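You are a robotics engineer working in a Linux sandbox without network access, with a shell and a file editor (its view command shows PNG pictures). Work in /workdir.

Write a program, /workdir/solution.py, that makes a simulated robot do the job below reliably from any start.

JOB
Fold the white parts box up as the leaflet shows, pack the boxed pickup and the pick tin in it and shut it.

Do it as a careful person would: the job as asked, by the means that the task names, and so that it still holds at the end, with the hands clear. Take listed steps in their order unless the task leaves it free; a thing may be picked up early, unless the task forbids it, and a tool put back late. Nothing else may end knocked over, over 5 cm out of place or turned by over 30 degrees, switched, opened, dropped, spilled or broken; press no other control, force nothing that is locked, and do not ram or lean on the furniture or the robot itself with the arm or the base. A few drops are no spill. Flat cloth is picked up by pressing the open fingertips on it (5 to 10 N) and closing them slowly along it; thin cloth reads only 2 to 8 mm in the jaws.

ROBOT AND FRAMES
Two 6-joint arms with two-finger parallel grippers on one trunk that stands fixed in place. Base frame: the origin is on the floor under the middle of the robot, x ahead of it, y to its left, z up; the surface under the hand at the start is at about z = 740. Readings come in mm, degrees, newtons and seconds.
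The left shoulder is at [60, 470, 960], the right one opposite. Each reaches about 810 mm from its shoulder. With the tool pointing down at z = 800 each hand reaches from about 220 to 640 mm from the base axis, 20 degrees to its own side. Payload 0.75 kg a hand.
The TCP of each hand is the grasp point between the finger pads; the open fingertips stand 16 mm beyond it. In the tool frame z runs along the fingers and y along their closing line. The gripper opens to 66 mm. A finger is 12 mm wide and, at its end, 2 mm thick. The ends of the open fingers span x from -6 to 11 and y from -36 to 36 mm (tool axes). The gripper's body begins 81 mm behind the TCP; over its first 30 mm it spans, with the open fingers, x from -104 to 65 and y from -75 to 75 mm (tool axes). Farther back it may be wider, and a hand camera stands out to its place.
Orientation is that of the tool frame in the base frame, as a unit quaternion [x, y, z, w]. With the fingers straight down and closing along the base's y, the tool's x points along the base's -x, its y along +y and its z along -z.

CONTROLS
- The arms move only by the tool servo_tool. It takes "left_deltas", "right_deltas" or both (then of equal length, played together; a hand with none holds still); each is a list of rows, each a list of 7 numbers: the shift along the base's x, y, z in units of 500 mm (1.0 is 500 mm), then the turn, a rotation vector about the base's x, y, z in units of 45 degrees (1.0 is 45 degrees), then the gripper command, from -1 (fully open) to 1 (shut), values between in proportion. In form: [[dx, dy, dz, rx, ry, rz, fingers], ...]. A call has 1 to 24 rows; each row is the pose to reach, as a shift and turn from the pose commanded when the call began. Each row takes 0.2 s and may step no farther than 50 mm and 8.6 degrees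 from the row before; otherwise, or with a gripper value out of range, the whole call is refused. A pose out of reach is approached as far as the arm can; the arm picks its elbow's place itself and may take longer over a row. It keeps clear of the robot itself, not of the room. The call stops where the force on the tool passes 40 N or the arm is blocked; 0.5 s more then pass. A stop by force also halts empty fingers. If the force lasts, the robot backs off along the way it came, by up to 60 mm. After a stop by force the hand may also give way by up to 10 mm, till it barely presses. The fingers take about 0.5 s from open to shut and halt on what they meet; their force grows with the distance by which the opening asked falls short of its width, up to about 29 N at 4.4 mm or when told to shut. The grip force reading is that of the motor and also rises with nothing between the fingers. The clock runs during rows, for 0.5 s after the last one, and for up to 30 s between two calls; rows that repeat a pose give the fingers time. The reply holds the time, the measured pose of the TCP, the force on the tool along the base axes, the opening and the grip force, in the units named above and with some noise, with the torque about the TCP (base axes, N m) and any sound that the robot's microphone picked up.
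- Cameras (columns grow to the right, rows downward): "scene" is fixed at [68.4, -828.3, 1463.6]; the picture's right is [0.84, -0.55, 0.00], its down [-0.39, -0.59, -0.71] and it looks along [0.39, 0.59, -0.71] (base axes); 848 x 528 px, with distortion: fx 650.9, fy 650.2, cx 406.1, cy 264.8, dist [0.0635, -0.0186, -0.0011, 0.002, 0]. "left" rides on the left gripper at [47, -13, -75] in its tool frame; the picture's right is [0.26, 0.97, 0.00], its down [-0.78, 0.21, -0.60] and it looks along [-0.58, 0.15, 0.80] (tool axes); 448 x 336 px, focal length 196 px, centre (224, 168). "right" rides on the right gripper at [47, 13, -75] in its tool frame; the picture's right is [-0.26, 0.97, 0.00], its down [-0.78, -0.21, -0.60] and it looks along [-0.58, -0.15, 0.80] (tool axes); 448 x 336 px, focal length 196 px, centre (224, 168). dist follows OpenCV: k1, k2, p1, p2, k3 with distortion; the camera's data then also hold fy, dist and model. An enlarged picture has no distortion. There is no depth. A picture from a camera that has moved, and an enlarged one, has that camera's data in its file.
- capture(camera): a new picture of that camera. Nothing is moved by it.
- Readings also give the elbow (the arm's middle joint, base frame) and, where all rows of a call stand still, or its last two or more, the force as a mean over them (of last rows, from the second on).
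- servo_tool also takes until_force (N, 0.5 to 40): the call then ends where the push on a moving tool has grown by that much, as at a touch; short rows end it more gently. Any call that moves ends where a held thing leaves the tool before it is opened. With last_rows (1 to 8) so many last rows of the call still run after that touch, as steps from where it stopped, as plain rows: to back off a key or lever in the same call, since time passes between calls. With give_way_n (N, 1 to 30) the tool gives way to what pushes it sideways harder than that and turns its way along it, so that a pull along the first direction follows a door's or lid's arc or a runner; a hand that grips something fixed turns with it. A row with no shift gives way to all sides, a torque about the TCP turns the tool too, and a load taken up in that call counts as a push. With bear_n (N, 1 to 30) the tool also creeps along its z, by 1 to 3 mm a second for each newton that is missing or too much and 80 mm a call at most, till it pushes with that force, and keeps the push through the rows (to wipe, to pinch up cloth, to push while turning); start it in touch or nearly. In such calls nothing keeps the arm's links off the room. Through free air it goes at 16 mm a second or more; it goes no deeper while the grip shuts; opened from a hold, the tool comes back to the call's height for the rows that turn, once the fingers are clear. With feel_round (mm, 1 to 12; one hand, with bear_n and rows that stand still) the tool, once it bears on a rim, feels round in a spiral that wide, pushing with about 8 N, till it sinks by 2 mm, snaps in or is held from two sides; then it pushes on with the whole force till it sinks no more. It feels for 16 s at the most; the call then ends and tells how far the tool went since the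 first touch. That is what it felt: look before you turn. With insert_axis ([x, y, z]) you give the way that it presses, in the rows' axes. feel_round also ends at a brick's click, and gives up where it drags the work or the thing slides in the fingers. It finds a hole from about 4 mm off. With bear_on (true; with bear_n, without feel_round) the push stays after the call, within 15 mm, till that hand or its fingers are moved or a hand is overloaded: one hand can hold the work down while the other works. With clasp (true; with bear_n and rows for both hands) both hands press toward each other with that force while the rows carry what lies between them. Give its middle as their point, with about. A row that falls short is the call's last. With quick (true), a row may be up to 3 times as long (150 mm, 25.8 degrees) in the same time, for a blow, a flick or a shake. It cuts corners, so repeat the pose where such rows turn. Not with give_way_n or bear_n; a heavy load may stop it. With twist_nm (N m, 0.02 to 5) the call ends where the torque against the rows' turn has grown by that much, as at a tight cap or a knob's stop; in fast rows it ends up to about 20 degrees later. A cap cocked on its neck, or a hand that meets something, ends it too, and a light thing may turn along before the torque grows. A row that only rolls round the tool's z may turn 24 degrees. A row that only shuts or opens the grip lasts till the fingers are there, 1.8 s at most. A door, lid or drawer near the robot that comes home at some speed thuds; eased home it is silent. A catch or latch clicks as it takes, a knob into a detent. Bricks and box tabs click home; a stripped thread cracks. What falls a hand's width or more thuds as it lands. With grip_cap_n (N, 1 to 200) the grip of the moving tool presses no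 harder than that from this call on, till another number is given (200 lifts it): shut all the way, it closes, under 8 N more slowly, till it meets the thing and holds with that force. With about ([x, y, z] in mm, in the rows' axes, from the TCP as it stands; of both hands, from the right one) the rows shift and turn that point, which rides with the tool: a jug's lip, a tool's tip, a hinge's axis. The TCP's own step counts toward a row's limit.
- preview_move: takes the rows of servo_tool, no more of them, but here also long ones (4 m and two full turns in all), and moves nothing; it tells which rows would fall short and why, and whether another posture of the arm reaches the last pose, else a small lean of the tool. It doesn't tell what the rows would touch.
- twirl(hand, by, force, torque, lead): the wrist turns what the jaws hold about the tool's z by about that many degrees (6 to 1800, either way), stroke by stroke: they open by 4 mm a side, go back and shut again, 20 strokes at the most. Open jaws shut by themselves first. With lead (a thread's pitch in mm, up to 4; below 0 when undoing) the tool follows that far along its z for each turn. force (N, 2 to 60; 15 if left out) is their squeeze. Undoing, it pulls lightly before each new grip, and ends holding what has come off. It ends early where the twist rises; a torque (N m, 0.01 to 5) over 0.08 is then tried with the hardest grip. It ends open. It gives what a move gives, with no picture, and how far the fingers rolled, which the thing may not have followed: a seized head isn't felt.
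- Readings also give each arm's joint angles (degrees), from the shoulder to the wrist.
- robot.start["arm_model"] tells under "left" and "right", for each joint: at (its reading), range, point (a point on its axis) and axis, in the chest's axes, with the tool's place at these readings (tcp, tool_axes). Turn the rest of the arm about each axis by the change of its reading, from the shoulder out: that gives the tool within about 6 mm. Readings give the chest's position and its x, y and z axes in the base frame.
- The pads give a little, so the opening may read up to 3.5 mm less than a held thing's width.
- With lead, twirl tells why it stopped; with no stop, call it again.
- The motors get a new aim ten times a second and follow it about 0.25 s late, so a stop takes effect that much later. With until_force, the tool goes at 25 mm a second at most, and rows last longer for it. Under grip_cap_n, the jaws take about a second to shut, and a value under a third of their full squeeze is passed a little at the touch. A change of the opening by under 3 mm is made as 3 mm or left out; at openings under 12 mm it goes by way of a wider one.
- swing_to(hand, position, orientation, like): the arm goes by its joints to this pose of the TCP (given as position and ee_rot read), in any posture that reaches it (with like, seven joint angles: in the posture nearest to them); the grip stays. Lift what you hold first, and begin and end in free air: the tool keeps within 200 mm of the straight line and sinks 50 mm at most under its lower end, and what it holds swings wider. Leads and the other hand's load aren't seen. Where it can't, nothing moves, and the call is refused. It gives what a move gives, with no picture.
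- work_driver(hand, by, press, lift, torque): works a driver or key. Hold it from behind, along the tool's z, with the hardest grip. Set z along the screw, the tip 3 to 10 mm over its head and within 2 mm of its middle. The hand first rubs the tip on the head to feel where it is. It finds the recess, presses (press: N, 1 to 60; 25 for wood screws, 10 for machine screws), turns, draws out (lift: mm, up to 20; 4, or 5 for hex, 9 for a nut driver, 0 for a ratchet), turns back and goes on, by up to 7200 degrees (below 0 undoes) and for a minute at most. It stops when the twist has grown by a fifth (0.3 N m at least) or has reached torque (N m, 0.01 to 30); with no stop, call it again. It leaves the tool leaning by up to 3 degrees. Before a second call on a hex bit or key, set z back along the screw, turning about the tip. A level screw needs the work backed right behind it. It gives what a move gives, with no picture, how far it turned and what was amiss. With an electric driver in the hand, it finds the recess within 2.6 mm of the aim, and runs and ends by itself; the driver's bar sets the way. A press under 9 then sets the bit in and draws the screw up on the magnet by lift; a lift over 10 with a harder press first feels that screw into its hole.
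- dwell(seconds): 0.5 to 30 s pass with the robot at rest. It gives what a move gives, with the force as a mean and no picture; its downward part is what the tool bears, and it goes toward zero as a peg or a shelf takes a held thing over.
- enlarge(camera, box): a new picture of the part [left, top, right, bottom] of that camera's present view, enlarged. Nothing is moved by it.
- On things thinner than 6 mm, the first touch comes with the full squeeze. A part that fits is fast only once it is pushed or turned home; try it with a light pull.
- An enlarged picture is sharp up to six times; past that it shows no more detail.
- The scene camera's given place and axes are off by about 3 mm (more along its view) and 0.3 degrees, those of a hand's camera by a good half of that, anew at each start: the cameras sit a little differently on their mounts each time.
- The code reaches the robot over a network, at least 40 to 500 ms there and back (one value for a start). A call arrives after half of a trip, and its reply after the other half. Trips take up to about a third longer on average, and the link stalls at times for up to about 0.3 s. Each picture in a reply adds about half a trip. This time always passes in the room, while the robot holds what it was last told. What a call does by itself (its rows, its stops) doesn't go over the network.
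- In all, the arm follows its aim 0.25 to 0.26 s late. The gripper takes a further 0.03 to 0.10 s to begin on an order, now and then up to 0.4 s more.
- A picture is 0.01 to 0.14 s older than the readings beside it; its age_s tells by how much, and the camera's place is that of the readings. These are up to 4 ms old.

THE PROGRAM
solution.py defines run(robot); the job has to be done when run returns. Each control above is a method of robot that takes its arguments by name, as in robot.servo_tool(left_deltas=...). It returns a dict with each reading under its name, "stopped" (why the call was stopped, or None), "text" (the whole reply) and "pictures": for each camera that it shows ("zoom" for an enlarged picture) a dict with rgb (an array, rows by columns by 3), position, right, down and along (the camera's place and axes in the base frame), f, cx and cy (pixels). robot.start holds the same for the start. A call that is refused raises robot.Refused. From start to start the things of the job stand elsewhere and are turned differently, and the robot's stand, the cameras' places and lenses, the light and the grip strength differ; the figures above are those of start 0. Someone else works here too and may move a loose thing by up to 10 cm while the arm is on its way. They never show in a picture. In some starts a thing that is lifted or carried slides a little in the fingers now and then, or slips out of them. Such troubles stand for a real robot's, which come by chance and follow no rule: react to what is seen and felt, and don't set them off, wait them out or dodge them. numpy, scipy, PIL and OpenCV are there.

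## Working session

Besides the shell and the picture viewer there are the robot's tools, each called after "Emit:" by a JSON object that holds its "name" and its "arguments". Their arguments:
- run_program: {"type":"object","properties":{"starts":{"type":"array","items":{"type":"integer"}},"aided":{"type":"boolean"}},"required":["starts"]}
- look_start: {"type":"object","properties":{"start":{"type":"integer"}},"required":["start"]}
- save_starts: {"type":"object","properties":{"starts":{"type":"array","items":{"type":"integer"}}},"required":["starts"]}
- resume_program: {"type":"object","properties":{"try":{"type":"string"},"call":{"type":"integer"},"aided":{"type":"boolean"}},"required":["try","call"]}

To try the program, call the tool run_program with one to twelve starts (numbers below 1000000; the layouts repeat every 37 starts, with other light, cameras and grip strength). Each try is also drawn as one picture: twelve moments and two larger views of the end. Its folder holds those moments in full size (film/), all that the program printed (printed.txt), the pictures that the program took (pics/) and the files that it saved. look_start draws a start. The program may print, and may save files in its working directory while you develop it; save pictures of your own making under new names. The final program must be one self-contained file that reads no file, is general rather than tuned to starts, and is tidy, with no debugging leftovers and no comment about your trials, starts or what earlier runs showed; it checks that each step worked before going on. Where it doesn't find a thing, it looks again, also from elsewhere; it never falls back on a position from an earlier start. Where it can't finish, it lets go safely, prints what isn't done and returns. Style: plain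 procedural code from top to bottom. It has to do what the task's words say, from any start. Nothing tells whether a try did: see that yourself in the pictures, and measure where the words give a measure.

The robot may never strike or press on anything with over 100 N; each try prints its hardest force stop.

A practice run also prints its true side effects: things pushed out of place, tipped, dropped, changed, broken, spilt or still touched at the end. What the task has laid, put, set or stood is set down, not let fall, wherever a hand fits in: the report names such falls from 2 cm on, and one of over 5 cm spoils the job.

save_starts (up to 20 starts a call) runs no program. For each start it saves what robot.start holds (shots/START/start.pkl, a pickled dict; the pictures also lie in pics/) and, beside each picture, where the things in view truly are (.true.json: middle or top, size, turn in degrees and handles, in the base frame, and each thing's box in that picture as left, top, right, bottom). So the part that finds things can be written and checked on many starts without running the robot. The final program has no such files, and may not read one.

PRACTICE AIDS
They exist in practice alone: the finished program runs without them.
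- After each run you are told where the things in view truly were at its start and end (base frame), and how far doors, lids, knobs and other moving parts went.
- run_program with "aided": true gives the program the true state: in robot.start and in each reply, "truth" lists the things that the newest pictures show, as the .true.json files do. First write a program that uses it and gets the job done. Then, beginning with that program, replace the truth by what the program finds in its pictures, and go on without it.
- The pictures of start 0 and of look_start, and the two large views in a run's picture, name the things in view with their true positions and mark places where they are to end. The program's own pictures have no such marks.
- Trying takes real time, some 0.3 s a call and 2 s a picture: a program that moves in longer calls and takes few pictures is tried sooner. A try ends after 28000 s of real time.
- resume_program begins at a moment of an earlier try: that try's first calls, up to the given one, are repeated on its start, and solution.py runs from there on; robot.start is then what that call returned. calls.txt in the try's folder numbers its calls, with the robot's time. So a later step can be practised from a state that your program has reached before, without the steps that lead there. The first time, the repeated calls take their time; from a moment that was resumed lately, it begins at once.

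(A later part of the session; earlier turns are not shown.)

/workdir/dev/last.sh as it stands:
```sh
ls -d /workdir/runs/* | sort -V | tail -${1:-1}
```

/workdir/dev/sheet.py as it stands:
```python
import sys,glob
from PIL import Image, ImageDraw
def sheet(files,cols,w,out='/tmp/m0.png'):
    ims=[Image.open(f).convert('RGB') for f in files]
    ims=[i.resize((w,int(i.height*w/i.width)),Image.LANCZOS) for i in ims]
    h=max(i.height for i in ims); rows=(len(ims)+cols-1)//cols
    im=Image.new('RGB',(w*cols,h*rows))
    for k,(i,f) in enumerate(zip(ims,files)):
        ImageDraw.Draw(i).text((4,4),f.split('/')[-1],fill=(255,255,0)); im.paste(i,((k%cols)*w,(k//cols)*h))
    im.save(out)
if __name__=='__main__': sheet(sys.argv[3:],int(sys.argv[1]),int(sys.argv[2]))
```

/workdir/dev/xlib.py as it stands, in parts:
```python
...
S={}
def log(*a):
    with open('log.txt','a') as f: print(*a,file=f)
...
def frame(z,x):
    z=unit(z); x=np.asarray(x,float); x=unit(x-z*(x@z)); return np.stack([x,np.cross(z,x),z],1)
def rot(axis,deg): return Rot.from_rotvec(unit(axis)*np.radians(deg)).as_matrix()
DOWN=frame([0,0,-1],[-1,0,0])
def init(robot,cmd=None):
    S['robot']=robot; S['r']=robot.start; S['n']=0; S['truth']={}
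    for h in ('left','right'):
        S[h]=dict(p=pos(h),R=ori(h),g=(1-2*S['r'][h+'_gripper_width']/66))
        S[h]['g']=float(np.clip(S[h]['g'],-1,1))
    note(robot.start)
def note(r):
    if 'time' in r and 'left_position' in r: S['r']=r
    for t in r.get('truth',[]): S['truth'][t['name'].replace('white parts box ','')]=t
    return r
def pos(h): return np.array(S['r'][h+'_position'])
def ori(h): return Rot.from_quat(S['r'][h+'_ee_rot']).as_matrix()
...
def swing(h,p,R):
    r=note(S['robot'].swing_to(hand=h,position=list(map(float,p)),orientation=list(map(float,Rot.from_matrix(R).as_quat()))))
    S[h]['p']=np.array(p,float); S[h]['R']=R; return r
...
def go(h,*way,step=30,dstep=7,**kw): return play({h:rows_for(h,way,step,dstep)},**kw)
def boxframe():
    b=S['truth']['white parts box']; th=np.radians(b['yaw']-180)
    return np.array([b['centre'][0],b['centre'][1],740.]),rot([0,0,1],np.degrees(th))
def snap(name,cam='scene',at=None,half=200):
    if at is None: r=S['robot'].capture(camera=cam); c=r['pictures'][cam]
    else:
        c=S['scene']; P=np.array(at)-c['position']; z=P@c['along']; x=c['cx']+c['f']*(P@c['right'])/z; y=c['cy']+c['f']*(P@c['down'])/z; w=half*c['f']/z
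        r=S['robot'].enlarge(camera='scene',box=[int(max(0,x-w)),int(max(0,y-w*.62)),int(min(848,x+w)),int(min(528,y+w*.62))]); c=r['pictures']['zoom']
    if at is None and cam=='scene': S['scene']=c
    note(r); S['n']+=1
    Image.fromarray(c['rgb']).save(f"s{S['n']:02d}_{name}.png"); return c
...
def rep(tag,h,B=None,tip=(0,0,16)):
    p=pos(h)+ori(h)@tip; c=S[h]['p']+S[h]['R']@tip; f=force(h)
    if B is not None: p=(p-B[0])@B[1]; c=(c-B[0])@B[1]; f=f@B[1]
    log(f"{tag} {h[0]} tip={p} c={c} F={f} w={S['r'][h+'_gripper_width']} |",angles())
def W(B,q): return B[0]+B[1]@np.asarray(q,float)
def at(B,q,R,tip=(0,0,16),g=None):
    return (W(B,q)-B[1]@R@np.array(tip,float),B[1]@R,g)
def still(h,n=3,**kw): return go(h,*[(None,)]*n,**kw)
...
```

Emit:
{"name": "run_program", "arguments": {"starts": [12], "aided": true}}

```text
start 12: the program crashed; ended at 11 s after 8 calls; force stops 0; side effects: po box is still touched; picture: runs/005_start12/film.png
truly, at the start (base frame, mm): white parts box middle [425.0, -79.0, 741.0], turned -175.0 degrees; boxed pickup middle [501.0, 188.0, 750.0], turned -14.0 degrees; white parts box inside top [425.0, -81.0, 743.0], turned -175.0 degrees; pick tin middle [392.0, 169.0, 749.0], turned -171.0 degrees; white parts box right side middle [313.0, -88.0, 741.0], turned to -0.0 degrees (shut 90.0, open 0.0); white parts box right back ear middle [321.0, -194.0, 741.0], turned to 0.0 degrees (shut 90.0, open 0.0); white parts box back wall middle [433.0, -186.0, 741.0], turned to -0.0 degrees (shut 90.0, open 0.0); white parts box right front ear middle [304.0, 20.0, 741.0], turned to -0.0 degrees (shut 90.0, open 0.0); white parts box front wall middle [416.0, 28.0, 741.0], turned to -0.0 degrees (shut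 90.0, open 0.0); white parts box right lid wing middle [340.0, -299.0, 741.0], turned to 0.0 degrees (shut 90.0, open 0.0); white parts box inner wall middle [412.0, 85.0, 741.0], turned to -0.0 degrees (shut 90.0, open 0.0); white parts box wall top middle [414.0, 57.0, 741.0], turned to -0.0 degrees (shut 90.0, open 0.0); white parts box lid middle [441.0, -287.0, 741.0], turned to 0.0 degrees (shut 90.0, open 0.0); white parts box left side middle [536.0, -70.0, 741.0], turned to 0.0 degrees (shut 90.0, open 0.0); white parts box left back ear middle [545.0, -176.0, 741.0], turned to 0.0 degrees (shut 90.0, open 0.0); green power lead middle [390.0, 421.0, 743.0]
truly, at the end (base frame, mm): white parts box middle [433.0, -92.0, 741.0], turned -176.0 degrees; boxed pickup middle [501.0, 188.0, 750.0], turned -14.0 degrees; white parts box inside top [433.0, -93.0, 743.0], turned -176.0 degrees; pick tin middle [392.0, 169.0, 749.0], turned -171.0 degrees; white parts box front wall middle [424.0, 15.0, 742.0], turned to 0.0 degrees (shut 90.0, open 0.0); white parts box wall top middle [422.0, 44.0, 742.0], turned to -0.0 degrees (shut 90.0, open 0.0); white parts box inner wall middle [420.0, 72.0, 742.0], turned to -0.0 degrees (shut 90.0, open 0.0); white parts box right side middle [321.0, -101.0, 742.0], turned to 0.1 degrees (shut 90.0, open 0.0); white parts box right front ear middle [312.0, 7.0, 742.0], turned to 0.0 degrees (shut 90.0, open 0.0); white parts box left side middle [544.0, -83.0, 742.0], turned to 0.0 degrees (shut 90.0, open 0.0); white parts box left front ear middle [536.0, 24.0, 742.0], turned to 0.0 degrees (shut 90.0, open 0.0); white parts box back wall middle [441.0, -199.0, 741.0], turned to 0.0 degrees (shut 90.0, open 0.0); white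 parts box right back ear middle [329.0, -207.0, 742.0], turned to 0.0 degrees (shut 90.0, open 0.0); white parts box left back ear middle [553.0, -189.0, 742.0], turned to 0.0 degrees (shut 90.0, open 0.0); bush nut middle [341.0, -555.0, 753.0], turned -90.0 degrees; bush nut middle [341.0, -597.0, 753.0], turned -90.0 degrees
truly, parts that move: white parts box right side turns from 90 (shut) to 0 (open) degrees: -0 at the start, -0 to 0.1 on the way, 0.1 at the end; white parts box right back ear turns from 90 (shut) to 0 (open) degrees: 0 at the start, 0 to 0 on the way, 0 at the end; white parts box back wall turns from 90 (shut) to 0 (open) degrees: -0 at the start, -0 to -0 on the way, 0 at the end; white parts box right front ear turns from 90 (shut) to 0 (open) degrees: -0 at the start, -0 to -0 on the way, 0 at the end; white parts box front wall turns from 90 (shut) to 0 (open) degrees: -0 at the start, -0 to -0 on the way, 0 at the end; white parts box right lid wing turns from 90 (shut) to 0 (open) degrees: 0 at the start, 0 to 0 on the way, 0 at the end; white parts box inner wall turns from 90 (shut) to 0 (open) degrees: -0 at the start, -0 to -0 on the way, -0 at the end; white parts box wall top turns from 90 (shut) to 0 (open) degrees: -0 at the start, -0 to -0 on the way, -0 at the end
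Traceback (most recent call last):
  File "solution.py", line 97, in run
    p,R,_=at(B,[-150,-50,60],RR); swing('right',p,R)
                                  ~~~~~^^^^^^^^^^^^^
  File "solution.py", line 27, in swing
    r=note(S['robot'].swing_to(hand=h,position=list(map(float,p)),orientation=list(map(float,Rot.from_matrix(R).as_quat()))))
           ~~~~~~~~~~~~~~~~~~~^^^^^^^^^^^^^^^^^^^^^^^^^^^^^^^^^^^^^^^^^^^^^^^^^^^^^^^^^^^^^^^^^^^^^^^^^^^^^^^^^^^^^^^^^^^^^^
Refused: it found no way there; nothing moved
```

```bash
cd /workdir; d=$(sh dev/last.sh); cut -c1-220 $d/log.txt; python3 dev/sheet.py 2 700 $d/s0*.png
```

```text
hold l tip=[ 3.5 29.2  0.2] c=[-0.  40.   0.3] F=[-3.6  6.2  9. ] w=0.0 |  box=[433.0, -92.0, 741.0] -176.0 t0
```

View /tmp/m0.png

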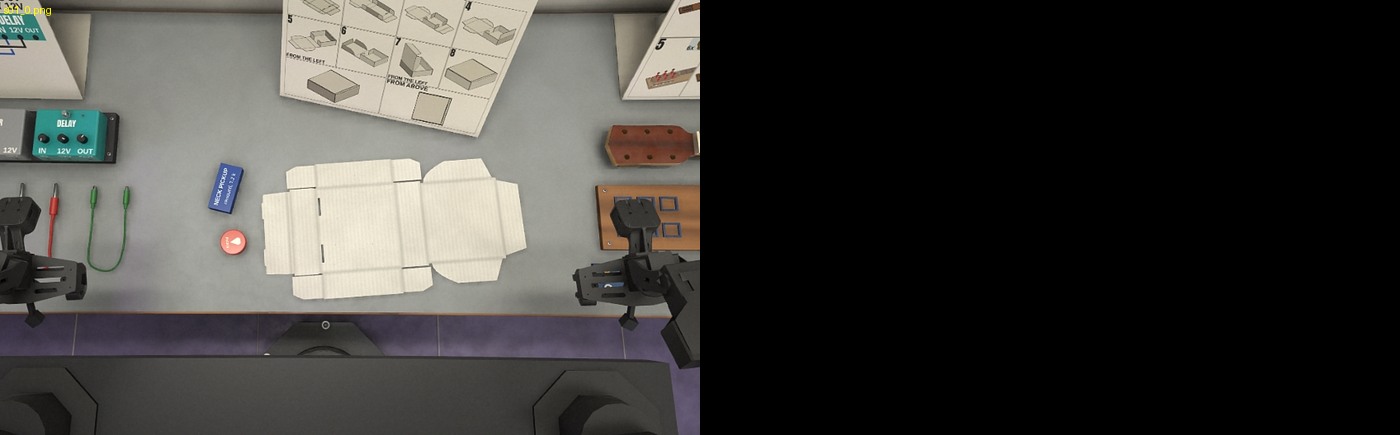

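```bash
cd /workdir; cat >> dev/xlib.py <<'E'
def hold(h,B,q,R,n=4):
    go(h,at(B,[q[0],q[1],14],R,g=1)); still(h,2); go(h,at(B,[q[0],q[1],-8],R),step=4,until_force=4); go(h,(S[h]['p']-[0,0,n],),step=2); still(h); rep('hold',h,B)
def table(h,B,q,R,tip,g):
    go(h,at(B,[q[0],q[1],12],R,tip,g=g)); still(h,2); go(h,at(B,[q[0],q[1],-10],R,tip),step=4,until_force=4); still(h); rep('table',h,B,tip)
    return ((pos(h)+ori(h)@tip)-B[0])[2]
E
cat > /tmp/e.py <<'E'
def run(robot):
    init(robot); S['scene']=robot.start['pictures']['scene']
    swing('right',[300,-450,950],DOWN); swing('left',[300,400,950],DOWN); snap('0')
    B=boxframe()
    RL=rot([1,0,0],-30)@DOWN
    p,R,_=at(B,[10,50,80],RL); swing('left',p,R)
    hold('left',B,[10,50],RL)
    RR=rot([1,0,0],0)@rot([0,1,0],-10)@frame([0,0,-1],[0,1,0])
    tip=np.array([2.5,33*np.sign(-RR[0,1]),16])
    log(RR,tip)
    p,R,_=at(B,[-150,-55,60],RR,tip); swing('right',p,R)
    z0=table('right',B,[-150,-55],RR,tip,-1)
    for u in [-146,-142,-138,-135,-132]:
        go('right',at(B,[u,-55,z0],RR,tip)); still('right'); rep(f'u{u}','right',B,tip)
    snap('edge',at=W(B,[-100,-50,0]),half=150)
    for a in [5,10,15,20,30,45,60]:
        r=46 if a<25 else 44
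        go('right',at(B,[-86.5-r*np.cos(np.radians(a)),-55,z0+r*np.sin(np.radians(a))],RR,tip),step=3); still('right'); rep(f'a{a}','right',B,tip)
    snap('up',at=W(B,[-100,-50,0]),half=150)
    for u in [-100,-90,-105,-120,-90,-80,-100,-110,-80,-70,-90,-100,-70,-60,-80,-100]:
        go('right',at(B,[u,-55,35],RR,tip),step=5); still('right'); rep(f'u{u}','right',B,tip)
    snap('end',at=W(B,[-100,-50,0]),half=150)
    for t in [2,10,30]:
        note(robot.dwell(seconds=t)); rep('dwell','right',B)
E
cat dev/xlib.py /tmp/e.py > solution.py
```

```text
(no output)
```

Emit:
{"name": "run_program", "arguments": {"starts": [12], "aided": true}}

```text
start 12: the program ran to its end; ended at 133 s after 76 calls; force stops 0; side effects: none; picture: runs/006_start12/film.png
truly, at the start (base frame, mm): white parts box middle [425.0, -79.0, 741.0], turned -175.0 degrees; boxed pickup middle [501.0, 188.0, 750.0], turned -14.0 degrees; white parts box inside top [425.0, -81.0, 743.0], turned -175.0 degrees; pick tin middle [392.0, 169.0, 749.0], turned -171.0 degrees; white parts box right side middle [313.0, -88.0, 741.0], turned to -0.0 degrees (shut 90.0, open 0.0); white parts box right back ear middle [321.0, -194.0, 741.0], turned to 0.0 degrees (shut 90.0, open 0.0); white parts box back wall middle [433.0, -186.0, 741.0], turned to -0.0 degrees (shut 90.0, open 0.0); white parts box right front ear middle [304.0, 20.0, 741.0], turned to -0.0 degrees (shut 90.0, open 0.0); white parts box front wall middle [416.0, 28.0, 741.0], turned to -0.0 degrees (shut 90.0, open 0.0); white parts box right lid wing middle [340.0, -299.0, 741.0], turned to 0.0 degrees (shut 90.0, open 0.0); white parts box inner wall middle [412.0, 85.0, 741.0], turned to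 -0.0 degrees (shut 90.0, open 0.0); white parts box wall top middle [414.0, 57.0, 741.0], turned to -0.0 degrees (shut 90.0, open 0.0); white parts box lid middle [441.0, -287.0, 741.0], turned to 0.0 degrees (shut 90.0, open 0.0); white parts box left side middle [536.0, -70.0, 741.0], turned to 0.0 degrees (shut 90.0, open 0.0); white parts box left back ear middle [545.0, -176.0, 741.0], turned to 0.0 degrees (shut 90.0, open 0.0); green power lead middle [390.0, 421.0, 743.0]
truly, at the end (base frame, mm): white parts box middle [428.0, -79.0, 742.0], turned -176.0 degrees; boxed pickup middle [501.0, 188.0, 750.0], turned -14.0 degrees; white parts box inside top [428.0, -80.0, 743.0], turned -176.0 degrees; pick tin middle [392.0, 169.0, 749.0], turned -171.0 degrees; white parts box front wall middle [420.0, 28.0, 742.0], turned to 0.0 degrees (shut 90.0, open 0.0); white parts box wall top middle [418.0, 57.0, 742.0], turned to -0.0 degrees (shut 90.0, open 0.0); white parts box right back ear middle [325.0, -194.0, 742.0], turned to 0.0 degrees (shut 90.0, open 0.0); white parts box right side middle [316.0, -87.0, 742.0], turned to -0.0 degrees (shut 90.0, open 0.0); white parts box back wall middle [436.0, -186.0, 742.0], turned to -0.0 degrees (shut 90.0, open 0.0); white parts box inner wall middle [416.0, 85.0, 742.0], turned to -0.0 degrees (shut 90.0, open 0.0); white parts box left front ear middle [532.0, 37.0, 742.0], turned to 0.0 degrees (shut 90.0, open 0.0); white parts box left side middle [540.0, -70.0, 742.0], turned to 0.0 degrees (shut 90.0, open 0.0); white parts box right front ear middle [308.0, 20.0, 742.0], turned to 0.0 degrees (shut 90.0, open 0.0); white parts box right lid wing middle [343.0, -298.0, 742.0], turned to 0.0 degrees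 (shut 90.0, open 0.0); white parts box lid middle [444.0, -287.0, 742.0], turned to 0.0 degrees (shut 90.0, open 0.0); white parts box left back ear middle [548.0, -177.0, 742.0], turned to 0.0 degrees (shut 90.0, open 0.0)
truly, parts that move: white parts box right side turns from 90 (shut) to 0 (open) degrees: -0 at the start, -0 to -0 on the way, -0 at the end; white parts box right back ear turns from 90 (shut) to 0 (open) degrees: 0 at the start, 0 to 0 on the way, 0 at the end; white parts box back wall turns from 90 (shut) to 0 (open) degrees: -0 at the start, -0 to -0 on the way, -0 at the end; white parts box right front ear turns from 90 (shut) to 0 (open) degrees: -0 at the start, -0 to -0 on the way, 0 at the end; white parts box front wall turns from 90 (shut) to 0 (open) degrees: -0 at the start, -0 to -0 on the way, 0 at the end; white parts box right lid wing turns from 90 (shut) to 0 (open) degrees: 0 at the start, 0 to 0 on the way, 0 at the end; white parts box inner wall turns from 90 (shut) to 0 (open) degrees: -0 at the start, -0 to -0 on the way, -0 at the end; white parts box wall top turns from 90 (shut) to 0 (open) degrees: -0 at the start, -0 to -0 on the way, -0 at the end
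```

```bash
cd /workdir; d=$(sh dev/last.sh); cut -c1-220 $d/log.txt; python3 dev/sheet.py 2 700 $d/s0[2-9]*.png
```

```text
hold l tip=[ 7.  52.6  0.6] c=[10.  50.  -3.5] F=[ 0.3 -0.8  1.6] w=0.0 |  box=[425.0, -79.0, 742.0] -175.0 t0
[[ 0.   1.   0.2]
 [ 1.   0.   0. ]
 [ 0.   0.2 -1. ]] [  2.5 -33.   16. ]
table r tip=[-151.3  -56.     2.8] c=[-150.   -55.     2.7] F=[-0.4 -1.1  2.9] w=66.0 |  box=[425.0, -79.0, 741.0] -175.0 t0
u-146 r tip=[-149.1  -56.9    3.1] c=[-146.   -55.     2.8] F=[-1.7 -1.8  0.7] w=66.0 |  box=[425.0, -79.0, 741.0] -175.0 t0
u-142 r tip=[-144.5  -56.7    4.8] c=[-142.   -55.     2.8] F=[-1.9 -2.6  0.9] w=66.0 |  box=[425.0, -79.0, 741.0] -175.0 t0
u-138 r tip=[-140.1  -56.5    4.6] c=[-138.   -55.     2.8] F=[-2.2 -2.3  1. ] w=66.0 |  box=[425.0, -79.0, 741.0] -175.0 t0
u-135 r tip=[-137.6  -55.7    4.9] c=[-135.   -55.     2.8] F=[-2.3 -2.6  1.1] w=66.0 |  box=[426.0, -79.0, 742.0] -176.0 t0
u-132 r tip=[-135.7  -55.2    5.3] c=[-132.   -55.     2.8] F=[-2.8 -2.5  2.6] w=66.0 |  box=[428.0, -79.0, 742.0] -176.0 t0
a5 r tip=[-135.3  -56.7    5.3] c=[-132.3  -55.     6.8] F=[-1.2 -1.3 -0.3] w=66.0 |  box=[428.0, -79.0, 742.0] -176.0 t0
a10 r tip=[-136.5  -58.2    6. ] c=[-131.8  -55.    10.8] F=[-0.7 -0.5 -2. ] w=66.0 |  box=[428.0, -79.0, 742.0] -176.0 t0
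a15 r tip=[-136.6  -59.7    6.6] c=[-130.9  -55.    14.7] F=[-0.2 -0.3 -2.8] w=66.0 |  box=[428.0, -79.0, 742.0] -176.0 t0
a20 r tip=[-134.7  -58.9   10.4] c=[-129.7  -55.    18.6] F=[-0.2  0.1 -2.8] w=66.0 |  box=[428.0, -79.0, 742.0] -176.0 t0
a30 r tip=[-129.7  -59.6   16.4] c=[-124.6  -55.    24.8] F=[ 0.   0.4 -2.6] w=66.0 |  box=[428.0, -79.0, 742.0] -176.0 t0
a45 r tip=[-123.   -59.1   25.6] c=[-117.6  -55.    33.9] F=[ 0.2  0.2 -2.4] w=66.0 |  box=[428.0, -79.0, 742.0] -176.0 t0
a60 r tip=[-114.   -59.5   31.9] c=[-108.5  -55.    40.9] F=[-0.1  0.1 -2.9] w=66.0 |  box=[428.0, -79.0, 742.0] -176.0 t0
u-100 r tip=[-102.9  -56.3   35.9] c=[-100.  -55.   35.] F=[-2.1 -2.2  1.4] w=66.0 |  box=[428.0, -79.0, 742.0] -176.0 t0
u-90 r tip=[-92.5 -56.3  36.1] c=[-90. -55.  35.] F=[-2.4 -2.7  1.1] w=66.0 |  box=[428.0, -79.0, 742.0] -176.0 t0
u-105 r tip=[-106.3  -57.1   29.1] c=[-105.  -55.   35.] F=[ 2.9  2.7 -1.9] w=66.0 |  box=[428.0, -79.0, 742.0] -176.0 t0
u-120 r tip=[-121.   -57.4   28.3] c=[-120.  -55.   35.] F=[ 3.1  3.  -2.3] w=66.0 |  box=[428.0, -79.0, 742.0] -176.0 t0
u-90 r tip=[-92.2 -55.6  36. ] c=[-90. -55.  35.] F=[-2.7 -2.4  0.7] w=66.0 |  box=[428.0, -79.0, 742.0] -176.0 t0
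u-80 r tip=[-83.2 -55.8  35.8] c=[-80. -55.  35.] F=[-2.8 -2.6  0.8] w=66.0 |  box=[428.0, -79.0, 742.0] -176.0 t0
u-100 r tip=[-102.6  -57.4   27.8] c=[-100.  -55.   35.] F=[ 3.1  3.3 -2.1] w=66.0 |  box=[428.0, -79.0, 742.0] -176.0 t0
u-110 r tip=[-111.5  -57.    28.4] c=[-110.  -55.   35.] F=[ 3.2  3.4 -2.1] w=66.0 |  box=[428.0, -79.0, 742.0] -176.0 t0
u-80 r tip=[-82.4 -54.5  35.5] c=[-80. -55.  35.] F=[-2.8 -2.8  0.7] w=66.0 |  box=[428.0, -79.0, 742.0] -176.0 t0
u-70 r tip=[-72.4 -55.8  35.1] c=[-70. -55.  35.] F=[-2.8 -2.5  1. ] w=66.0 |  box=[428.0, -79.0, 742.0] -176.0 t0
u-90 r tip=[-91.6 -57.6  27.5] c=[-90. -55.  35.] F=[ 3.2  2.9 -2.1] w=66.0 |  box=[428.0, -79.0, 742.0] -176.0 t0
u-100 r tip=[-101.9  -57.8   27.1] c=[-100.  -55.   35.] F=[ 3.   3.3 -1.9] w=66.0 |  box=[428.0, -79.0, 742.0] -176.0 t0
u-70 r tip=[-72.4 -55.7  35.9] c=[-70. -55.  35.] F=[-3.1 -2.7  1. ] w=66.0 |  box=[428.0, -79.0, 742.0] -176.0 t0
u-60 r tip=[-62.1 -55.6  35. ] c=[-60. -55.  35.] F=[-3.1 -2.7  0.9] w=66.0 |  box=[428.0, -79.0, 742.0] -176.0 t0
u-80 r tip=[-81.7 -57.7  26.9] c=[-80. -55.  35.] F=[ 3.5  3.  -1.9] w=66.0 |  box=[428.0, -79.0, 742.0] -176.0 t0
u-100 r tip=[-102.1  -57.4   27.9] c=[-100.  -55.   35.] F=[ 3.4  3.  -2.3] w=66.0 |  box=[428.0, -79.0, 742.0] -176.0 t0
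dwell r tip=[-69.6 -59.9  33.3] c=[-67.5 -57.5  40.7] F=[ 2.8  3.  -2. ] w=66.0 |  box=[428.0, -79.0, 742.0] -176.0 t0
dwell r tip=[-69.6 -59.8  34.4] c=[-67.5 -57.5  40.7] F=[ 2.1  2.  -1.8] w=66.0 |  box=[428.0, -79.0, 742.0] -176.0 t0
dwell r tip=[-69.2 -58.8  37.4] c=[-67.5 -57.5  40.7] F=[ 1.   1.  -1.1] w=66.0 |  box=[428.0, -79.0, 742.0] -176.0 t0
```

View /tmp/m0.png

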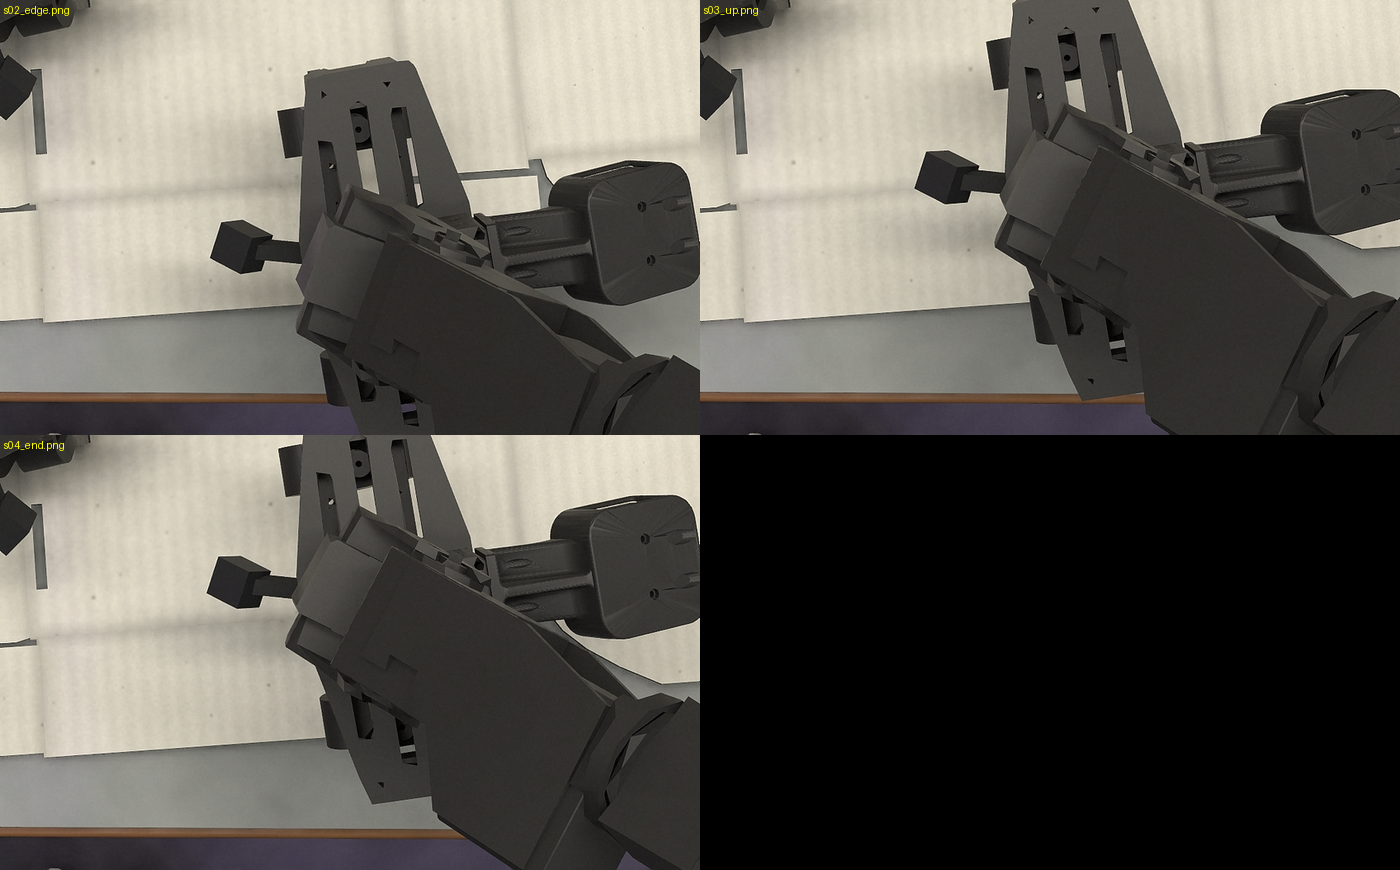

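```bash
cd /workdir; cat > dev/kin.py <<'E'
import numpy as np
from scipy.spatial.transform import Rotation as Rot
SHOULDER={'left':np.array([60.,470,960]),'right':np.array([60.,-470,960])}
LO=np.radians([-175,-104,2,-175,-105,-175]); HI=np.radians([175,70,178,175,126,175])
def Rx(a): c,s=np.cos(a),np.sin(a); return np.array([[1,0,0],[0,c,-s],[0,s,c]])
def Ry(a): c,s=np.cos(a),np.sin(a); return np.array([[c,0,s],[0,1,0],[-s,0,c]])
def Rz(a): c,s=np.cos(a),np.sin(a); return np.array([[c,-s,0],[s,c,0],[0,0,1]])
FLANGE=np.array([[0,0,1],[0,1,0],[-1,0,0.]])
def readq(r,h):
    q=np.radians(np.array(r[h+'_joint angles'])[[0,1,3,4,5,6]])
    return q*([-1,1,1,-1,1,-1] if h=='left' else 1)
def fk(h,q):
    R1=Rz(q[0]); R2=R1@Ry(q[1]); R3=R1@Ry(q[1]+q[2]-np.pi/2); R4=R3@Rx(q[3]); R5=R4@Ry(q[4]); R6=R5@Rx(q[5])
    s=SHOULDER[h]; e=s+R2@[60,0,300]; w=e+R3@[300,0,0]; p=w+R5@[199.8,0,0]
    ax=np.array([[0,0,1],R1[:,1],R1[:,1],R3[:,0],R4[:,1],R5[:,0]]); pts=np.array([s,s,e,w,w,w])
    return p,R6@FLANGE,ax,pts
def jac(h,q,pt=None):
    p,R,ax,pts=fk(h,q); pt=p if pt is None else pt
    return np.vstack([np.cross(ax,pt-pts).T,ax.T])
def ik(h,p,R,near=None):
    w=p-199.8*R[:,2]-SHOULDER[h]; q1=np.arctan2(w[1],w[0]); r=np.hypot(w[0],w[1]); d=np.hypot(r,w[2]); a=np.hypot(60,300)
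    if d>a+300-0.01: return None
    el=np.arctan2(w[2],r); A=np.arccos((a*a+d*d-300**2)/(2*a*d)); Bq=np.arccos((300**2+d*d-a*a)/(2*300*d))
    q2=np.pi/2-(el+A)-np.arctan2(60,300); q3=np.pi/2-(el-Bq)-q2
    M=(Rz(q1)@Ry(q2+q3-np.pi/2)).T@R@FLANGE.T
    q5=np.arccos(np.clip(M[0,0],-1,1)); q4=np.arctan2(M[1,0],-M[2,0]); q6=np.arctan2(M[0,1],M[0,2])
    wrap=lambda x:(x+np.pi)%(2*np.pi)-np.pi
    sols=[np.array([q1,q2,q3,q4,q5,q6]),np.array([q1,q2,q3,wrap(q4+np.pi),-q5,wrap(q6+np.pi)])]
    if near is None: return sols[0]
    return min(sols,key=lambda q:np.abs(q-near).sum())
E
python3 - <<'E'
import sys,pickle; sys.path.insert(0,'/workdir/dev')
from kin import *
np.set_printoptions(precision=2,suppress=True)
for s in range(3):
    d=pickle.load(open(f'/workdir/shots/{s}/start.pkl','rb'))
    for h in ['left','right']:
        q=readq(d,h); p,R,_,_=fk(h,q); R0=Rot.from_quat(d[h+'_ee_rot']).as_matrix()
        print(p-d[h+'_position'],np.degrees(Rot.from_matrix(R@R0.T).as_rotvec()),np.degrees(ik(h,np.array(d[h+'_position']),R0)-q))
E
cat > /tmp/e.py <<'E'
import pickle
def run(robot):
    init(robot); S['scene']=robot.start['pictures']['scene']
    D=[]; rng=np.random.default_rng(0)
    def rec(h,tag): D.append(dict(h=h,tag=tag,p=S[h]['p'],R=S[h]['R'],r={k:v for k,v in S['r'].items() if k.startswith(h) or k=='time'}))
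    swing('right',[300,-450,950],DOWN); swing('left',[300,400,950],DOWN)
    for h,P,R in [('right',[560,-330,800],DOWN),('left',[330,60,800],rot([1,0,0],-20)@DOWN)]:
        swing(h,P,R); P=np.array(P,float)
        for i in range(14):
            go(h,(P+rng.normal(size=3)*[8,8,8],rot(rng.normal(size=3),4)@R,1)); still(h); rec(h,'free')
        go(h,([P[0],P[1],770],R)); go(h,([P[0],P[1],740],R),step=4,until_force=5); c=S[h]['p'].copy()
        for d in [[0,0,0],[0,0,-5],[0,0,-10],[0,0,-15],[0,0,-20],[8,0,-20],[-8,0,-20],[0,8,-20],[0,-8,-20],[0,16,-20],[0,-16,-20],[16,0,-20],[-16,0,-20],[0,0,-20],[0,0,-10]]:
            go(h,(c+d,R)); still(h,4); rec(h,'press'); rep(str(d),h)
        go(h,(c+[0,0,-20],R))
        for i in range(8):
            go(h,(c+[0,0,-20],rot(rng.normal(size=3),5)@R)); still(h,4); rec(h,'press')
        go(h,(c+[0,0,150],R))
    pickle.dump(D,open('D.pkl','wb'))
E
cat dev/xlib.py /tmp/e.py > solution.py
```

```text
[-0.11 -0.29 -0.05] [-0.03  0.07 -0.02] [-0.   -0.17  0.31  0.08 -0.16  0.01]
[ 1.07 -0.03 -0.23] [-0.03  0.   -0.02] [ 0.02 -0.21  0.22  0.03 -0.02 -0.01]
[ 0.59  0.24 -0.22] [0.07 0.08 0.02] [-0.07 -0.14  0.15 -0.02 -0.11 -0.05]
[0.24 0.11 0.07] [ 0.05  0.07 -0.04] [ 0.06 -0.04  0.08 -0.09 -0.02  0.01]
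[ 0.21 -0.18 -0.04] [-0.12  0.14  0.03] [-0.09 -0.06  0.08  0.18 -0.02 -0.05]
[-0.2   0.61  0.04] [0.02 0.11 0.07] [-0.01 -0.11  0.16 -0.11 -0.08  0.05]
```

Emit:
{"name": "run_program", "arguments": {"starts": [1], "aided": true}}

```text
start 1: the program ran to its end; ended at 175 s after 160 calls; force stops 0; side effects: none; picture: runs/007_start1/film.png
truly, at the start (base frame, mm): white parts box middle [272.0, -65.0, 741.0], turned -168.0 degrees; boxed pickup middle [474.0, 171.0, 750.0], turned 11.0 degrees; white parts box inside top [272.0, -66.0, 743.0], turned -168.0 degrees; pick tin middle [357.0, 183.0, 749.0], turned 129.0 degrees; green power plug middle [383.0, 288.0, 745.0], turned -90.0 degrees; green power plug middle [383.0, 352.0, 745.0], turned -90.0 degrees; green power lead middle [290.0, 321.0, 743.0]; white parts box back wall middle [295.0, -170.0, 741.0], turned to -0.0 degrees (shut 90.0, open 0.0); white parts box left side middle [382.0, -41.0, 741.0], turned to 0.0 degrees (shut 90.0, open 0.0); red jack plug middle [373.0, 427.0, 747.0], turned -90.0 degrees; white parts box right side middle [162.0, -88.0, 741.0], turned to -0.0 degrees (shut 90.0, open 0.0); white parts box front wall middle [250.0, 40.0, 741.0], turned to -0.0 degrees (shut 90.0, open 0.0); white parts box left back ear middle [404.0, -146.0, 741.0], turned to 0.0 degrees (shut 90.0, open 0.0); white parts box left front ear middle [359.0, 64.0, 741.0], turned to -0.0 degrees (shut 90.0, open 0.0); white parts box right back ear middle [185.0, -193.0, 741.0], turned to 0.0 degrees (shut 90.0, open 0.0); white parts box wall top middle [244.0, 68.0, 741.0], turned to -0.0 degrees (shut 90.0, open 0.0)
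truly, at the end (base frame, mm): white parts box middle [281.0, -76.0, 742.0], turned -166.0 degrees; boxed pickup middle [474.0, 171.0, 750.0], turned 11.0 degrees; white parts box inside top [281.0, -78.0, 743.0], turned -166.0 degrees; pick tin middle [357.0, 183.0, 749.0], turned 129.0 degrees; white parts box left front ear middle [363.0, 55.0, 742.0], turned to 0.1 degrees (shut 90.0, open 0.0); white parts box wall top middle [248.0, 56.0, 742.0], turned to 0.9 degrees (shut 90.0, open 0.0); white parts box front wall middle [255.0, 28.0, 741.0], turned to 0.0 degrees (shut 90.0, open 0.0); white parts box inner wall middle [241.0, 84.0, 742.0], turned to -0.0 degrees (shut 90.0, open 0.0); white parts box left side middle [390.0, -49.0, 742.0], turned to 0.1 degrees (shut 90.0, open 0.0); white parts box left lid wing middle [431.0, -258.0, 742.0], turned to 0.0 degrees (shut 90.0, open 0.0); leaflet middle [704.0, -146.0, 873.0], turned -90.0 degrees; white parts box lid flap middle [355.0, -374.0, 741.0], turned to -0.0 degrees (shut 90.0, open 0.0); green power plug middle [383.0, 288.0, 745.0], turned -90.0 degrees; white parts box right side middle [172.0, -103.0, 742.0], turned to 0.1 degrees (shut 90.0, open 0.0); white parts box left back ear middle [415.0, -153.0, 742.0], turned to -0.0 degrees (shut 90.0, open 0.0); white parts box lid middle [331.0, -279.0, 741.0], turned to 0.0 degrees (shut 90.0, open 0.0)
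truly, parts that move: white parts box back wall turns from 90 (shut) to 0 (open) degrees: -0 at the start, -0.1 to -0 on the way, -0 at the end; white parts box left side turns from 90 (shut) to 0 (open) degrees: 0 at the start, 0 to 0.1 on the way, 0.1 at the end; white parts box right side turns from 90 (shut) to 0 (open) degrees: -0 at the start, -0 to 0.1 on the way, 0.1 at the end; white parts box front wall turns from 90 (shut) to 0 (open) degrees: -0 at the start, -0.1 to -0 on the way, 0 at the end; white parts box left back ear turns from 90 (shut) to 0 (open) degrees: 0 at the start, 0 to 0 on the way, -0 at the end; white parts box left front ear turns from 90 (shut) to 0 (open) degrees: -0 at the start, -0 to 0.1 on the way, 0.1 at the end; white parts box right back ear turns from 90 (shut) to 0 (open) degrees: 0 at the start, 0 to 0 on the way, 0 at the end; white parts box wall top turns from 90 (shut) to 0 (open) degrees: -0 at the start, -0 to 0.9 on the way, 0.9 at the end
```

```bash
cd /workdir; d=$(sh dev/last.sh); cut -c1-100 $d/log.txt; cat > /tmp/a.py <<'E'
import sys,pickle; sys.path.insert(0,'/workdir/dev')
from kin import *
np.set_printoptions(precision=2,suppress=True,linewidth=200)
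D=pickle.load(open(sys.argv[1]+'/D.pkl','rb'))
for h in ['right','left']:
    E=[];T=[];tags=[]
    for d in D:
        if d['h']!=h: continue
        r=d['r']; q=ik(h,np.array(r[h+'_position']),Rot.from_quat(r[h+'_ee_rot']).as_matrix()); qc=ik(h,d['p'],d['R'])
        J=jac(h,q); J[:3]/=1000
        tau=J.T@np.r_[r[h+'_mean force'],r[h+'_torque']]
        E.append(q-qc); T.append(tau); tags.append(d['tag'])
    E=np.array(E);T=np.array(T); fr=np.array(tags)=='free'
    for j in range(6):
        A=np.stack([E[:,j],np.ones(len(E))],1); k=np.linalg.lstsq(A,T[:,j],rcond=None)[0]
        print(h,j,'kp,off',k,'res %.3f'%np.std(A@k-T[:,j]),'free err deg',np.degrees([E[fr,j].min(),E[fr,j].max()]),'free tau',np.array([T[fr,j].min(),T[fr,j].max()]),'all tau',np.array([T[:,j].min(),T[:,j].max()]))
E
python3 /tmp/a.py $d
```

```text
[0, 0, 0] r tip=[ 559.  -328.9  750.7] c=[ 560.  -330.   750.6] F=[-1.8 -0.1  1.9] w=0.0 |  box=[272
[0, 0, -5] r tip=[ 559.4 -328.7  750.3] c=[ 560.  -330.   745.6] F=[-2.5 -0.4  3.8] w=0.0 |  box=[27
[0, 0, -10] r tip=[ 560.5 -328.4  749.6] c=[ 560.  -330.   740.6] F=[-7.  -1.3  5.8] w=0.0 |  box=[2
[0, 0, -15] r tip=[ 562.3 -326.6  748.3] c=[ 560.  -330.   735.6] F=[-8.  -1.6  9.4] w=0.0 |  box=[2
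[0, 0, -20] r tip=[ 563.9 -325.1  747.2] c=[ 560.  -330.   730.6] F=[-11.7  -2.   13.5] w=0.0 |  box
[8, 0, -20] r tip=[ 568.8 -317.8  748.2] c=[ 568.  -330.   730.6] F=[-24.   -3.8  17.6] w=0.0 |  box
[-8, 0, -20] r tip=[ 558.5 -321.2  740.8] c=[ 552.  -330.   730.6] F=[10.   4.7  6. ] w=0.0 |  box=[
[0, 8, -20] r tip=[ 558.1 -321.1  740.4] c=[ 560.  -322.   730.6] F=[-10.1  -2.5  11.1] w=0.0 |  box
[0, -8, -20] r tip=[ 558.4 -321.5  740.4] c=[ 560.  -338.   730.6] F=[-1.4  3.5 12.5] w=0.0 |  box=[
[0, 16, -20] r tip=[ 559.2 -317.8  740.4] c=[ 560.  -314.   730.6] F=[-19.3  -6.2  11.6] w=0.0 |  bo
[0, -16, -20] r tip=[ 559.4 -319.6  740.5] c=[ 560.  -346.   730.6] F=[4.8 7.1 8.7] w=0.0 |  box=[27
[16, 0, -20] r tip=[ 579.6 -315.8  753.5] c=[ 576.  -330.   730.6] F=[-23.2  -3.6  19.5] w=0.0 |  bo
[-16, 0, -20] r tip=[ 551.1 -321.5  740.7] c=[ 544.  -330.   730.6] F=[10.   4.3  5.8] w=0.0 |  box=
[0, 0, -20] r tip=[ 551.7 -321.4  740. ] c=[ 560.  -330.   730.6] F=[-17.9  -2.9  16.1] w=0.0 |  box
[0, 0, -10] r tip=[ 555.2 -330.9  740.3] c=[ 560.  -330.   740.6] F=[-4.1 -0.5  1.5] w=0.0 |  box=[2
[0, 0, 0] l tip=[326.1  58.8 744. ] c=[330.   54.5 743.9] F=[-0.7 -0.1  0.4] w=0.0 |  box=[273.0, -6
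[0, 0, -5] l tip=[326.3  58.6 743.8] c=[330.   54.5 738.9] F=[-2.6  3.3  4.7] w=0.0 |  box=[273.0, -
[0, 0, -10] l tip=[327.3  57.2 743.8] c=[330.   54.5 733.9] F=[-3.8  5.9 12. ] w=0.0 |  box=[274.0, 
[0, 0, -15] l tip=[328.5  55.3 743.5] c=[330.   54.5 728.9] F=[-5.2  8.  18.9] w=0.0 |  box=[275.0, 
[0, 0, -20] l tip=[330.2  52.8 743.3] c=[330.   54.5 723.9] F=[-6.5 10.1 24.7] w=0.0 | T=1 box=[276.
[8, 0, -20] l tip=[333.5  48.7 743.6] c=[338.   54.5 723.9] F=[-8.3  9.1 23.8] w=0.0 | T=1 box=[279.
[-8, 0, -20] l tip=[333.5  49.  743.9] c=[322.   54.5 723.9] F=[ 4.1 -3.  16.1] w=0.0 | T=1 box=[279
[0, 8, -20] l tip=[333.1  49.9 743.9] c=[330.   62.5 723.9] F=[ 3.  -7.  13.5] w=0.0 | T=1 box=[279.
[0, -8, -20] l tip=[334.6  46.9 743.6] c=[330.   46.5 723.9] F=[-5.7 10.4 22.9] w=0.0 | T=1 box=[280
[0, 16, -20] l tip=[331.5  57.5 743.8] c=[330.   70.5 723.9] F=[ 3.5 -7.9 13.4] w=0.0 | T=1 box=[277
[0, -16, -20] l tip=[338.5  40.3 743.7] c=[330.   38.5 723.9] F=[-4.9 10.4 22.7] w=0.0 | T=1 box=[28
[16, 0, -20] l tip=[338.6  40.4 743.9] c=[346.   54.5 723.9] F=[-3.9 -1.1 16.8] w=0.0 | T=1 box=[285
[-16, 0, -20] l tip=[330.4  50.  744. ] c=[314.   54.5 723.9] F=[ 6.8 -5.  12.9] w=0.0 | T=1 box=[28
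[0, 0, -20] l tip=[330.4  49.7 743.8] c=[330.   54.5 723.9] F=[-6.   7.7 21.7] w=0.0 | T=1 box=[280.
[0, 0, -10] l tip=[330.   50.3 744. ] c=[330.   54.5 733.9] F=[ 0.3 -2.3  7.6] w=0.0 | T=1 box=[280.
right 0 kp,off [62.47  0.04] res 0.145 free err deg [-0.27  0.12] free tau [-0.12  0.12] all tau [-0.46  2.82]
right 1 kp,off [121.93  -2.6 ] res 1.816 free err deg [0.23 2.18] free tau [-0.56  0.63] all tau [-11.73   0.63]
right 2 kp,off [201.36  -1.9 ] res 0.740 free err deg [-0.03  1.07] free tau [-1.71  1.71] all tau [-5.49  2.52]
right 3 kp,off [32.9   0.04] res 0.159 free err deg [-0.32  0.51] free tau [-0.08  0.07] all tau [-0.23  0.96]
right 4 kp,off [45.34  0.14] res 1.135 free err deg [-0.59  0.37] free tau [-1.28  1.15] all tau [-2.2   3.71]
right 5 kp,off [ 6.4  -0.01] res 0.047 free err deg [-0.53  0.42] free tau [-0.05  0.05] all tau [-0.08  0.37]
left 0 kp,off [65.84  0.02] res 0.183 free err deg [-0.31  0.21] free tau [-0.22  0.34] all tau [-1.92  1.48]
left 1 kp,off [138.45  -2.57] res 1.504 free err deg [0.29 2.02] free tau [-0.91  1.32] all tau [-10.58   1.32]
left 2 kp,off [214.82  -2.37] res 0.899 free err deg [-0.18  1.06] free tau [-1.31  1.28] all tau [-6.83  1.28]
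left 3 kp,off [-7.65 -0.24] res 0.315 free err deg [-0.84  0.29] free tau [-0.1   0.16] all tau [-0.97  0.16]
left 4 kp,off [27.42 -0.26] res 0.857 free err deg [-0.6   0.31] free tau [-0.77  0.66] all tau [-2.08  1.55]
left 5 kp,off [ 0.99 -0.01] res 0.053 free err deg [-0.39  1.24] free tau [-0.06  0.04] all tau [-0.16  0.1 ]
```

```bash
cd /workdir; d=$(sh dev/last.sh); python3 -c "import matplotlib; print(matplotlib.__version__)"; cat > /tmp/a.py <<'E'
import sys,pickle; sys.path.insert(0,'/workdir/dev')
from kin import *
np.set_printoptions(precision=2,suppress=True,linewidth=200)
D=pickle.load(open(sys.argv[1]+'/D.pkl','rb'))
for h in ['left']:
    for d in D:
        if d['h']!=h: continue
        r=d['r']; q=ik(h,np.array(r[h+'_position']),Rot.from_quat(r[h+'_ee_rot']).as_matrix()); qc=ik(h,d['p'],d['R'])
        J=jac(h,q); J[:3]/=1000
        tau=J.T@np.r_[r[h+'_mean force'],r[h+'_torque']]
        tau2=J.T@np.r_[r[h+'_wrist_force'],r[h+'_torque']]
        print(d['tag'][0],np.degrees(q-qc),tau,tau2[:3])
E
python3 /tmp/a.py $d
```

```text
f [ 0.21  1.76  0.19 -0.84 -0.03  1.24] [ 0.14  0.4  -1.1  -0.1  -0.63 -0.06] [ 0.19  0.37 -1.01]
f [-0.01  0.32  0.84  0.29 -0.23 -0.17] [-0.15  0.12  1.26  0.14  0.66  0.04] [0.16 0.2  1.02]
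f [-0.15  1.69  0.13  0.06  0.19 -0.08] [ 0.21  0.28 -0.96 -0.05 -0.54  0.02] [ 0.46  0.09 -1.26]
f [ 0.01  1.93 -0.11  0.13  0.31 -0.09] [ 0.34  0.44 -1.   -0.06 -0.58 -0.04] [ 0.29  0.62 -0.69]
f [-0.09  0.29  0.97 -0.13 -0.49  0.57] [-0.22  0.07  1.2   0.06  0.62  0.  ] [ 0.11 -0.06  0.97]
f [ 0.07  1.77  0.33 -0.58 -0.23  0.59] [ 0.21  0.28 -1.31 -0.05 -0.77  0.01] [ 0.74  0.13 -1.33]
f [-0.12  0.29  0.92 -0.17  0.08  0.1 ] [-0.1  -0.04  1.01  0.02  0.64 -0.02] [-0.16 -0.17  0.79]
f [-0.31  1.    1.06  0.17 -0.6  -0.39] [-0.19  0.77  1.03  0.1   0.33  0.  ] [-0.2   1.09  1.17]
f [-0.2   0.65  0.18  0.28  0.11 -0.2 ] [-0.01 -0.27 -0.15  0.02  0.06  0.04] [-0.71 -0.76 -0.44]
f [ 0.18  1.74  0.95 -0.39 -0.27  0.25] [-0.05  1.32  0.77  0.08  0.   -0.  ] [0.14 1.13 0.98]
f [-0.06  0.34  0.81  0.1  -0.22 -0.  ] [-0.21  0.16  1.28  0.16  0.66  0.03] [-0.12 -0.25  0.97]
f [ 0.07  0.43 -0.03  0.23  0.17 -0.21] [ 0.15 -0.91 -0.71 -0.05 -0.13 -0.01] [ 0.31 -0.55 -0.23]
f [ 0.06  1.93  0.18  0.24 -0.08  0.13] [ 0.22  0.46 -0.92  0.01 -0.6   0.01] [-0.37  0.77 -0.61]
f [-0.06  2.02 -0.18  0.21  0.3  -0.07] [ 0.08  0.5  -1.13 -0.04 -0.68  0.02] [ 0.32  0.15 -1.35]
p [-0.05 -0.44  0.63  0.6   0.7  -0.62] [-0.24 -0.24 -0.08 -0.1  -0.03 -0.04] [-0.62 -0.28  0.12]
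p [-0.04 -1.06  0.59  1.06  1.31 -1.04] [-0.26 -1.36  0.56  0.02  0.69  0.05] [-0.25 -1.02  0.63]
p [-0.04 -1.67  0.61  1.16  1.47 -1.21] [-0.11 -4.22 -0.07 -0.05  1.07  0.06] [-0.11 -4.12 -0.22]
p [-0.03 -2.17  0.55  1.06  1.57 -1.09] [-0.15 -7.05 -0.79 -0.17  1.34  0.06] [-0.2  -6.71 -0.99]
p [-0.03 -2.68  0.47  0.9   1.47 -1.13] [-0.11 -9.41 -1.34 -0.31  1.55  0.01] [ 0.24 -8.99 -1.05]
p [-0.74 -2.69  0.56  0.57  1.11 -1.28] [-0.97 -9.23 -1.28 -0.55  1.55 -0.07] [-0.58 -9.43 -1.37]
p [ 0.63 -1.98 -0.89  0.98  0.86 -1.22] [ 0.85 -8.85 -6.16 -0.56 -1.49 -0.02] [ 0.89 -9.2  -6.41]
p [-0.67 -1.95 -0.85  0.58  0.37 -1.88] [-0.63 -8.21 -6.63 -0.89 -1.72 -0.06] [-0.92 -7.96 -6.42]
p [ 0.49 -2.72  0.65  0.63  1.03 -0.89] [ 0.5  -8.96 -1.31 -0.25  1.21 -0.07] [ 0.03 -8.68 -1.29]
p [-0.86 -2.02 -0.79  0.7   0.52 -1.97] [-0.73 -8.12 -6.83 -0.97 -1.65 -0.07] [-0.4  -8.04 -6.5 ]
p [ 0.88 -2.61  0.49  0.73  0.95 -0.78] [ 0.8  -9.07 -1.55 -0.2   1.09 -0.05] [ 1.13 -8.79 -1.55]
p [-1.61 -2.25 -0.17  0.27  0.67 -1.63] [-1.92 -8.13 -3.89 -0.95 -0.02 -0.08] [-1.62 -8.32 -4.16]
p [ 1.12 -1.93 -0.99  1.05  0.52 -1.56] [ 1.48 -7.95 -6.66 -0.49 -2.08 -0.05] [ 1.76 -8.46 -7.08]
p [-0.21 -2.51  0.13  0.63  1.27 -1.89] [-0.37 -8.7  -1.76 -0.49  1.03 -0.09] [-0.67 -8.78 -1.55]
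p [-0.29 -1.16 -0.14  0.35  0.51 -1.27] [-0.4  -4.31 -2.96 -0.52 -0.7  -0.09] [-0.51 -3.65 -2.46]
p [-0.32 -2.44  0.15 -0.33  1.1  -0.85] [-0.65 -8.51 -2.21 -0.63  0.81 -0.16] [-0.75 -8.89 -2.55]
p [-0.38 -2.28 -0.49  0.18  1.9  -1.14] [ -0.5  -10.58  -3.62  -0.57   0.51  -0.07] [ -0.91 -10.27  -3.33]
p [-0.18 -2.2  -0.25  1.08  0.9  -1.5 ] [ 0.04 -8.39 -3.45 -0.49  0.22  0.1 ] [ 0.01 -8.75 -4.01]
p [-0.15 -2.29 -0.6   1.32  1.87 -1.68] [ -0.06 -10.01  -3.43  -0.44   0.19  -0.06] [-0.34 -9.56 -3.19]
p [-0.44 -2.29 -0.27 -0.21  0.69 -0.78] [-0.61 -7.81 -4.13 -0.58 -0.72 -0.1 ] [-0.54 -7.97 -4.45]
p [-0.03 -2.28 -0.4   1.54  1.36 -1.88] [ 0.41 -9.42 -3.49 -0.37  0.15  0.01] [ 0.06 -9.45 -3.9 ]
p [-0.14 -2.22 -0.16  0.18  0.39 -1.01] [-0.29 -7.3  -4.37 -0.82 -0.66 -0.04] [-0.09 -7.   -4.07]
p [-0.3  -2.16 -0.54  0.06  1.32 -0.64] [-0.3  -9.65 -4.39 -0.57 -0.21 -0.08] [-0.21 -9.32 -4.13]Traceback (most recent call last):
  File "<string>", line 1, in <module>
    import matplotlib; print(matplotlib.__version__)
    ^^^^^^^^^^^^^^^^^
ModuleNotFoundError: No module named 'matplotlib'
```

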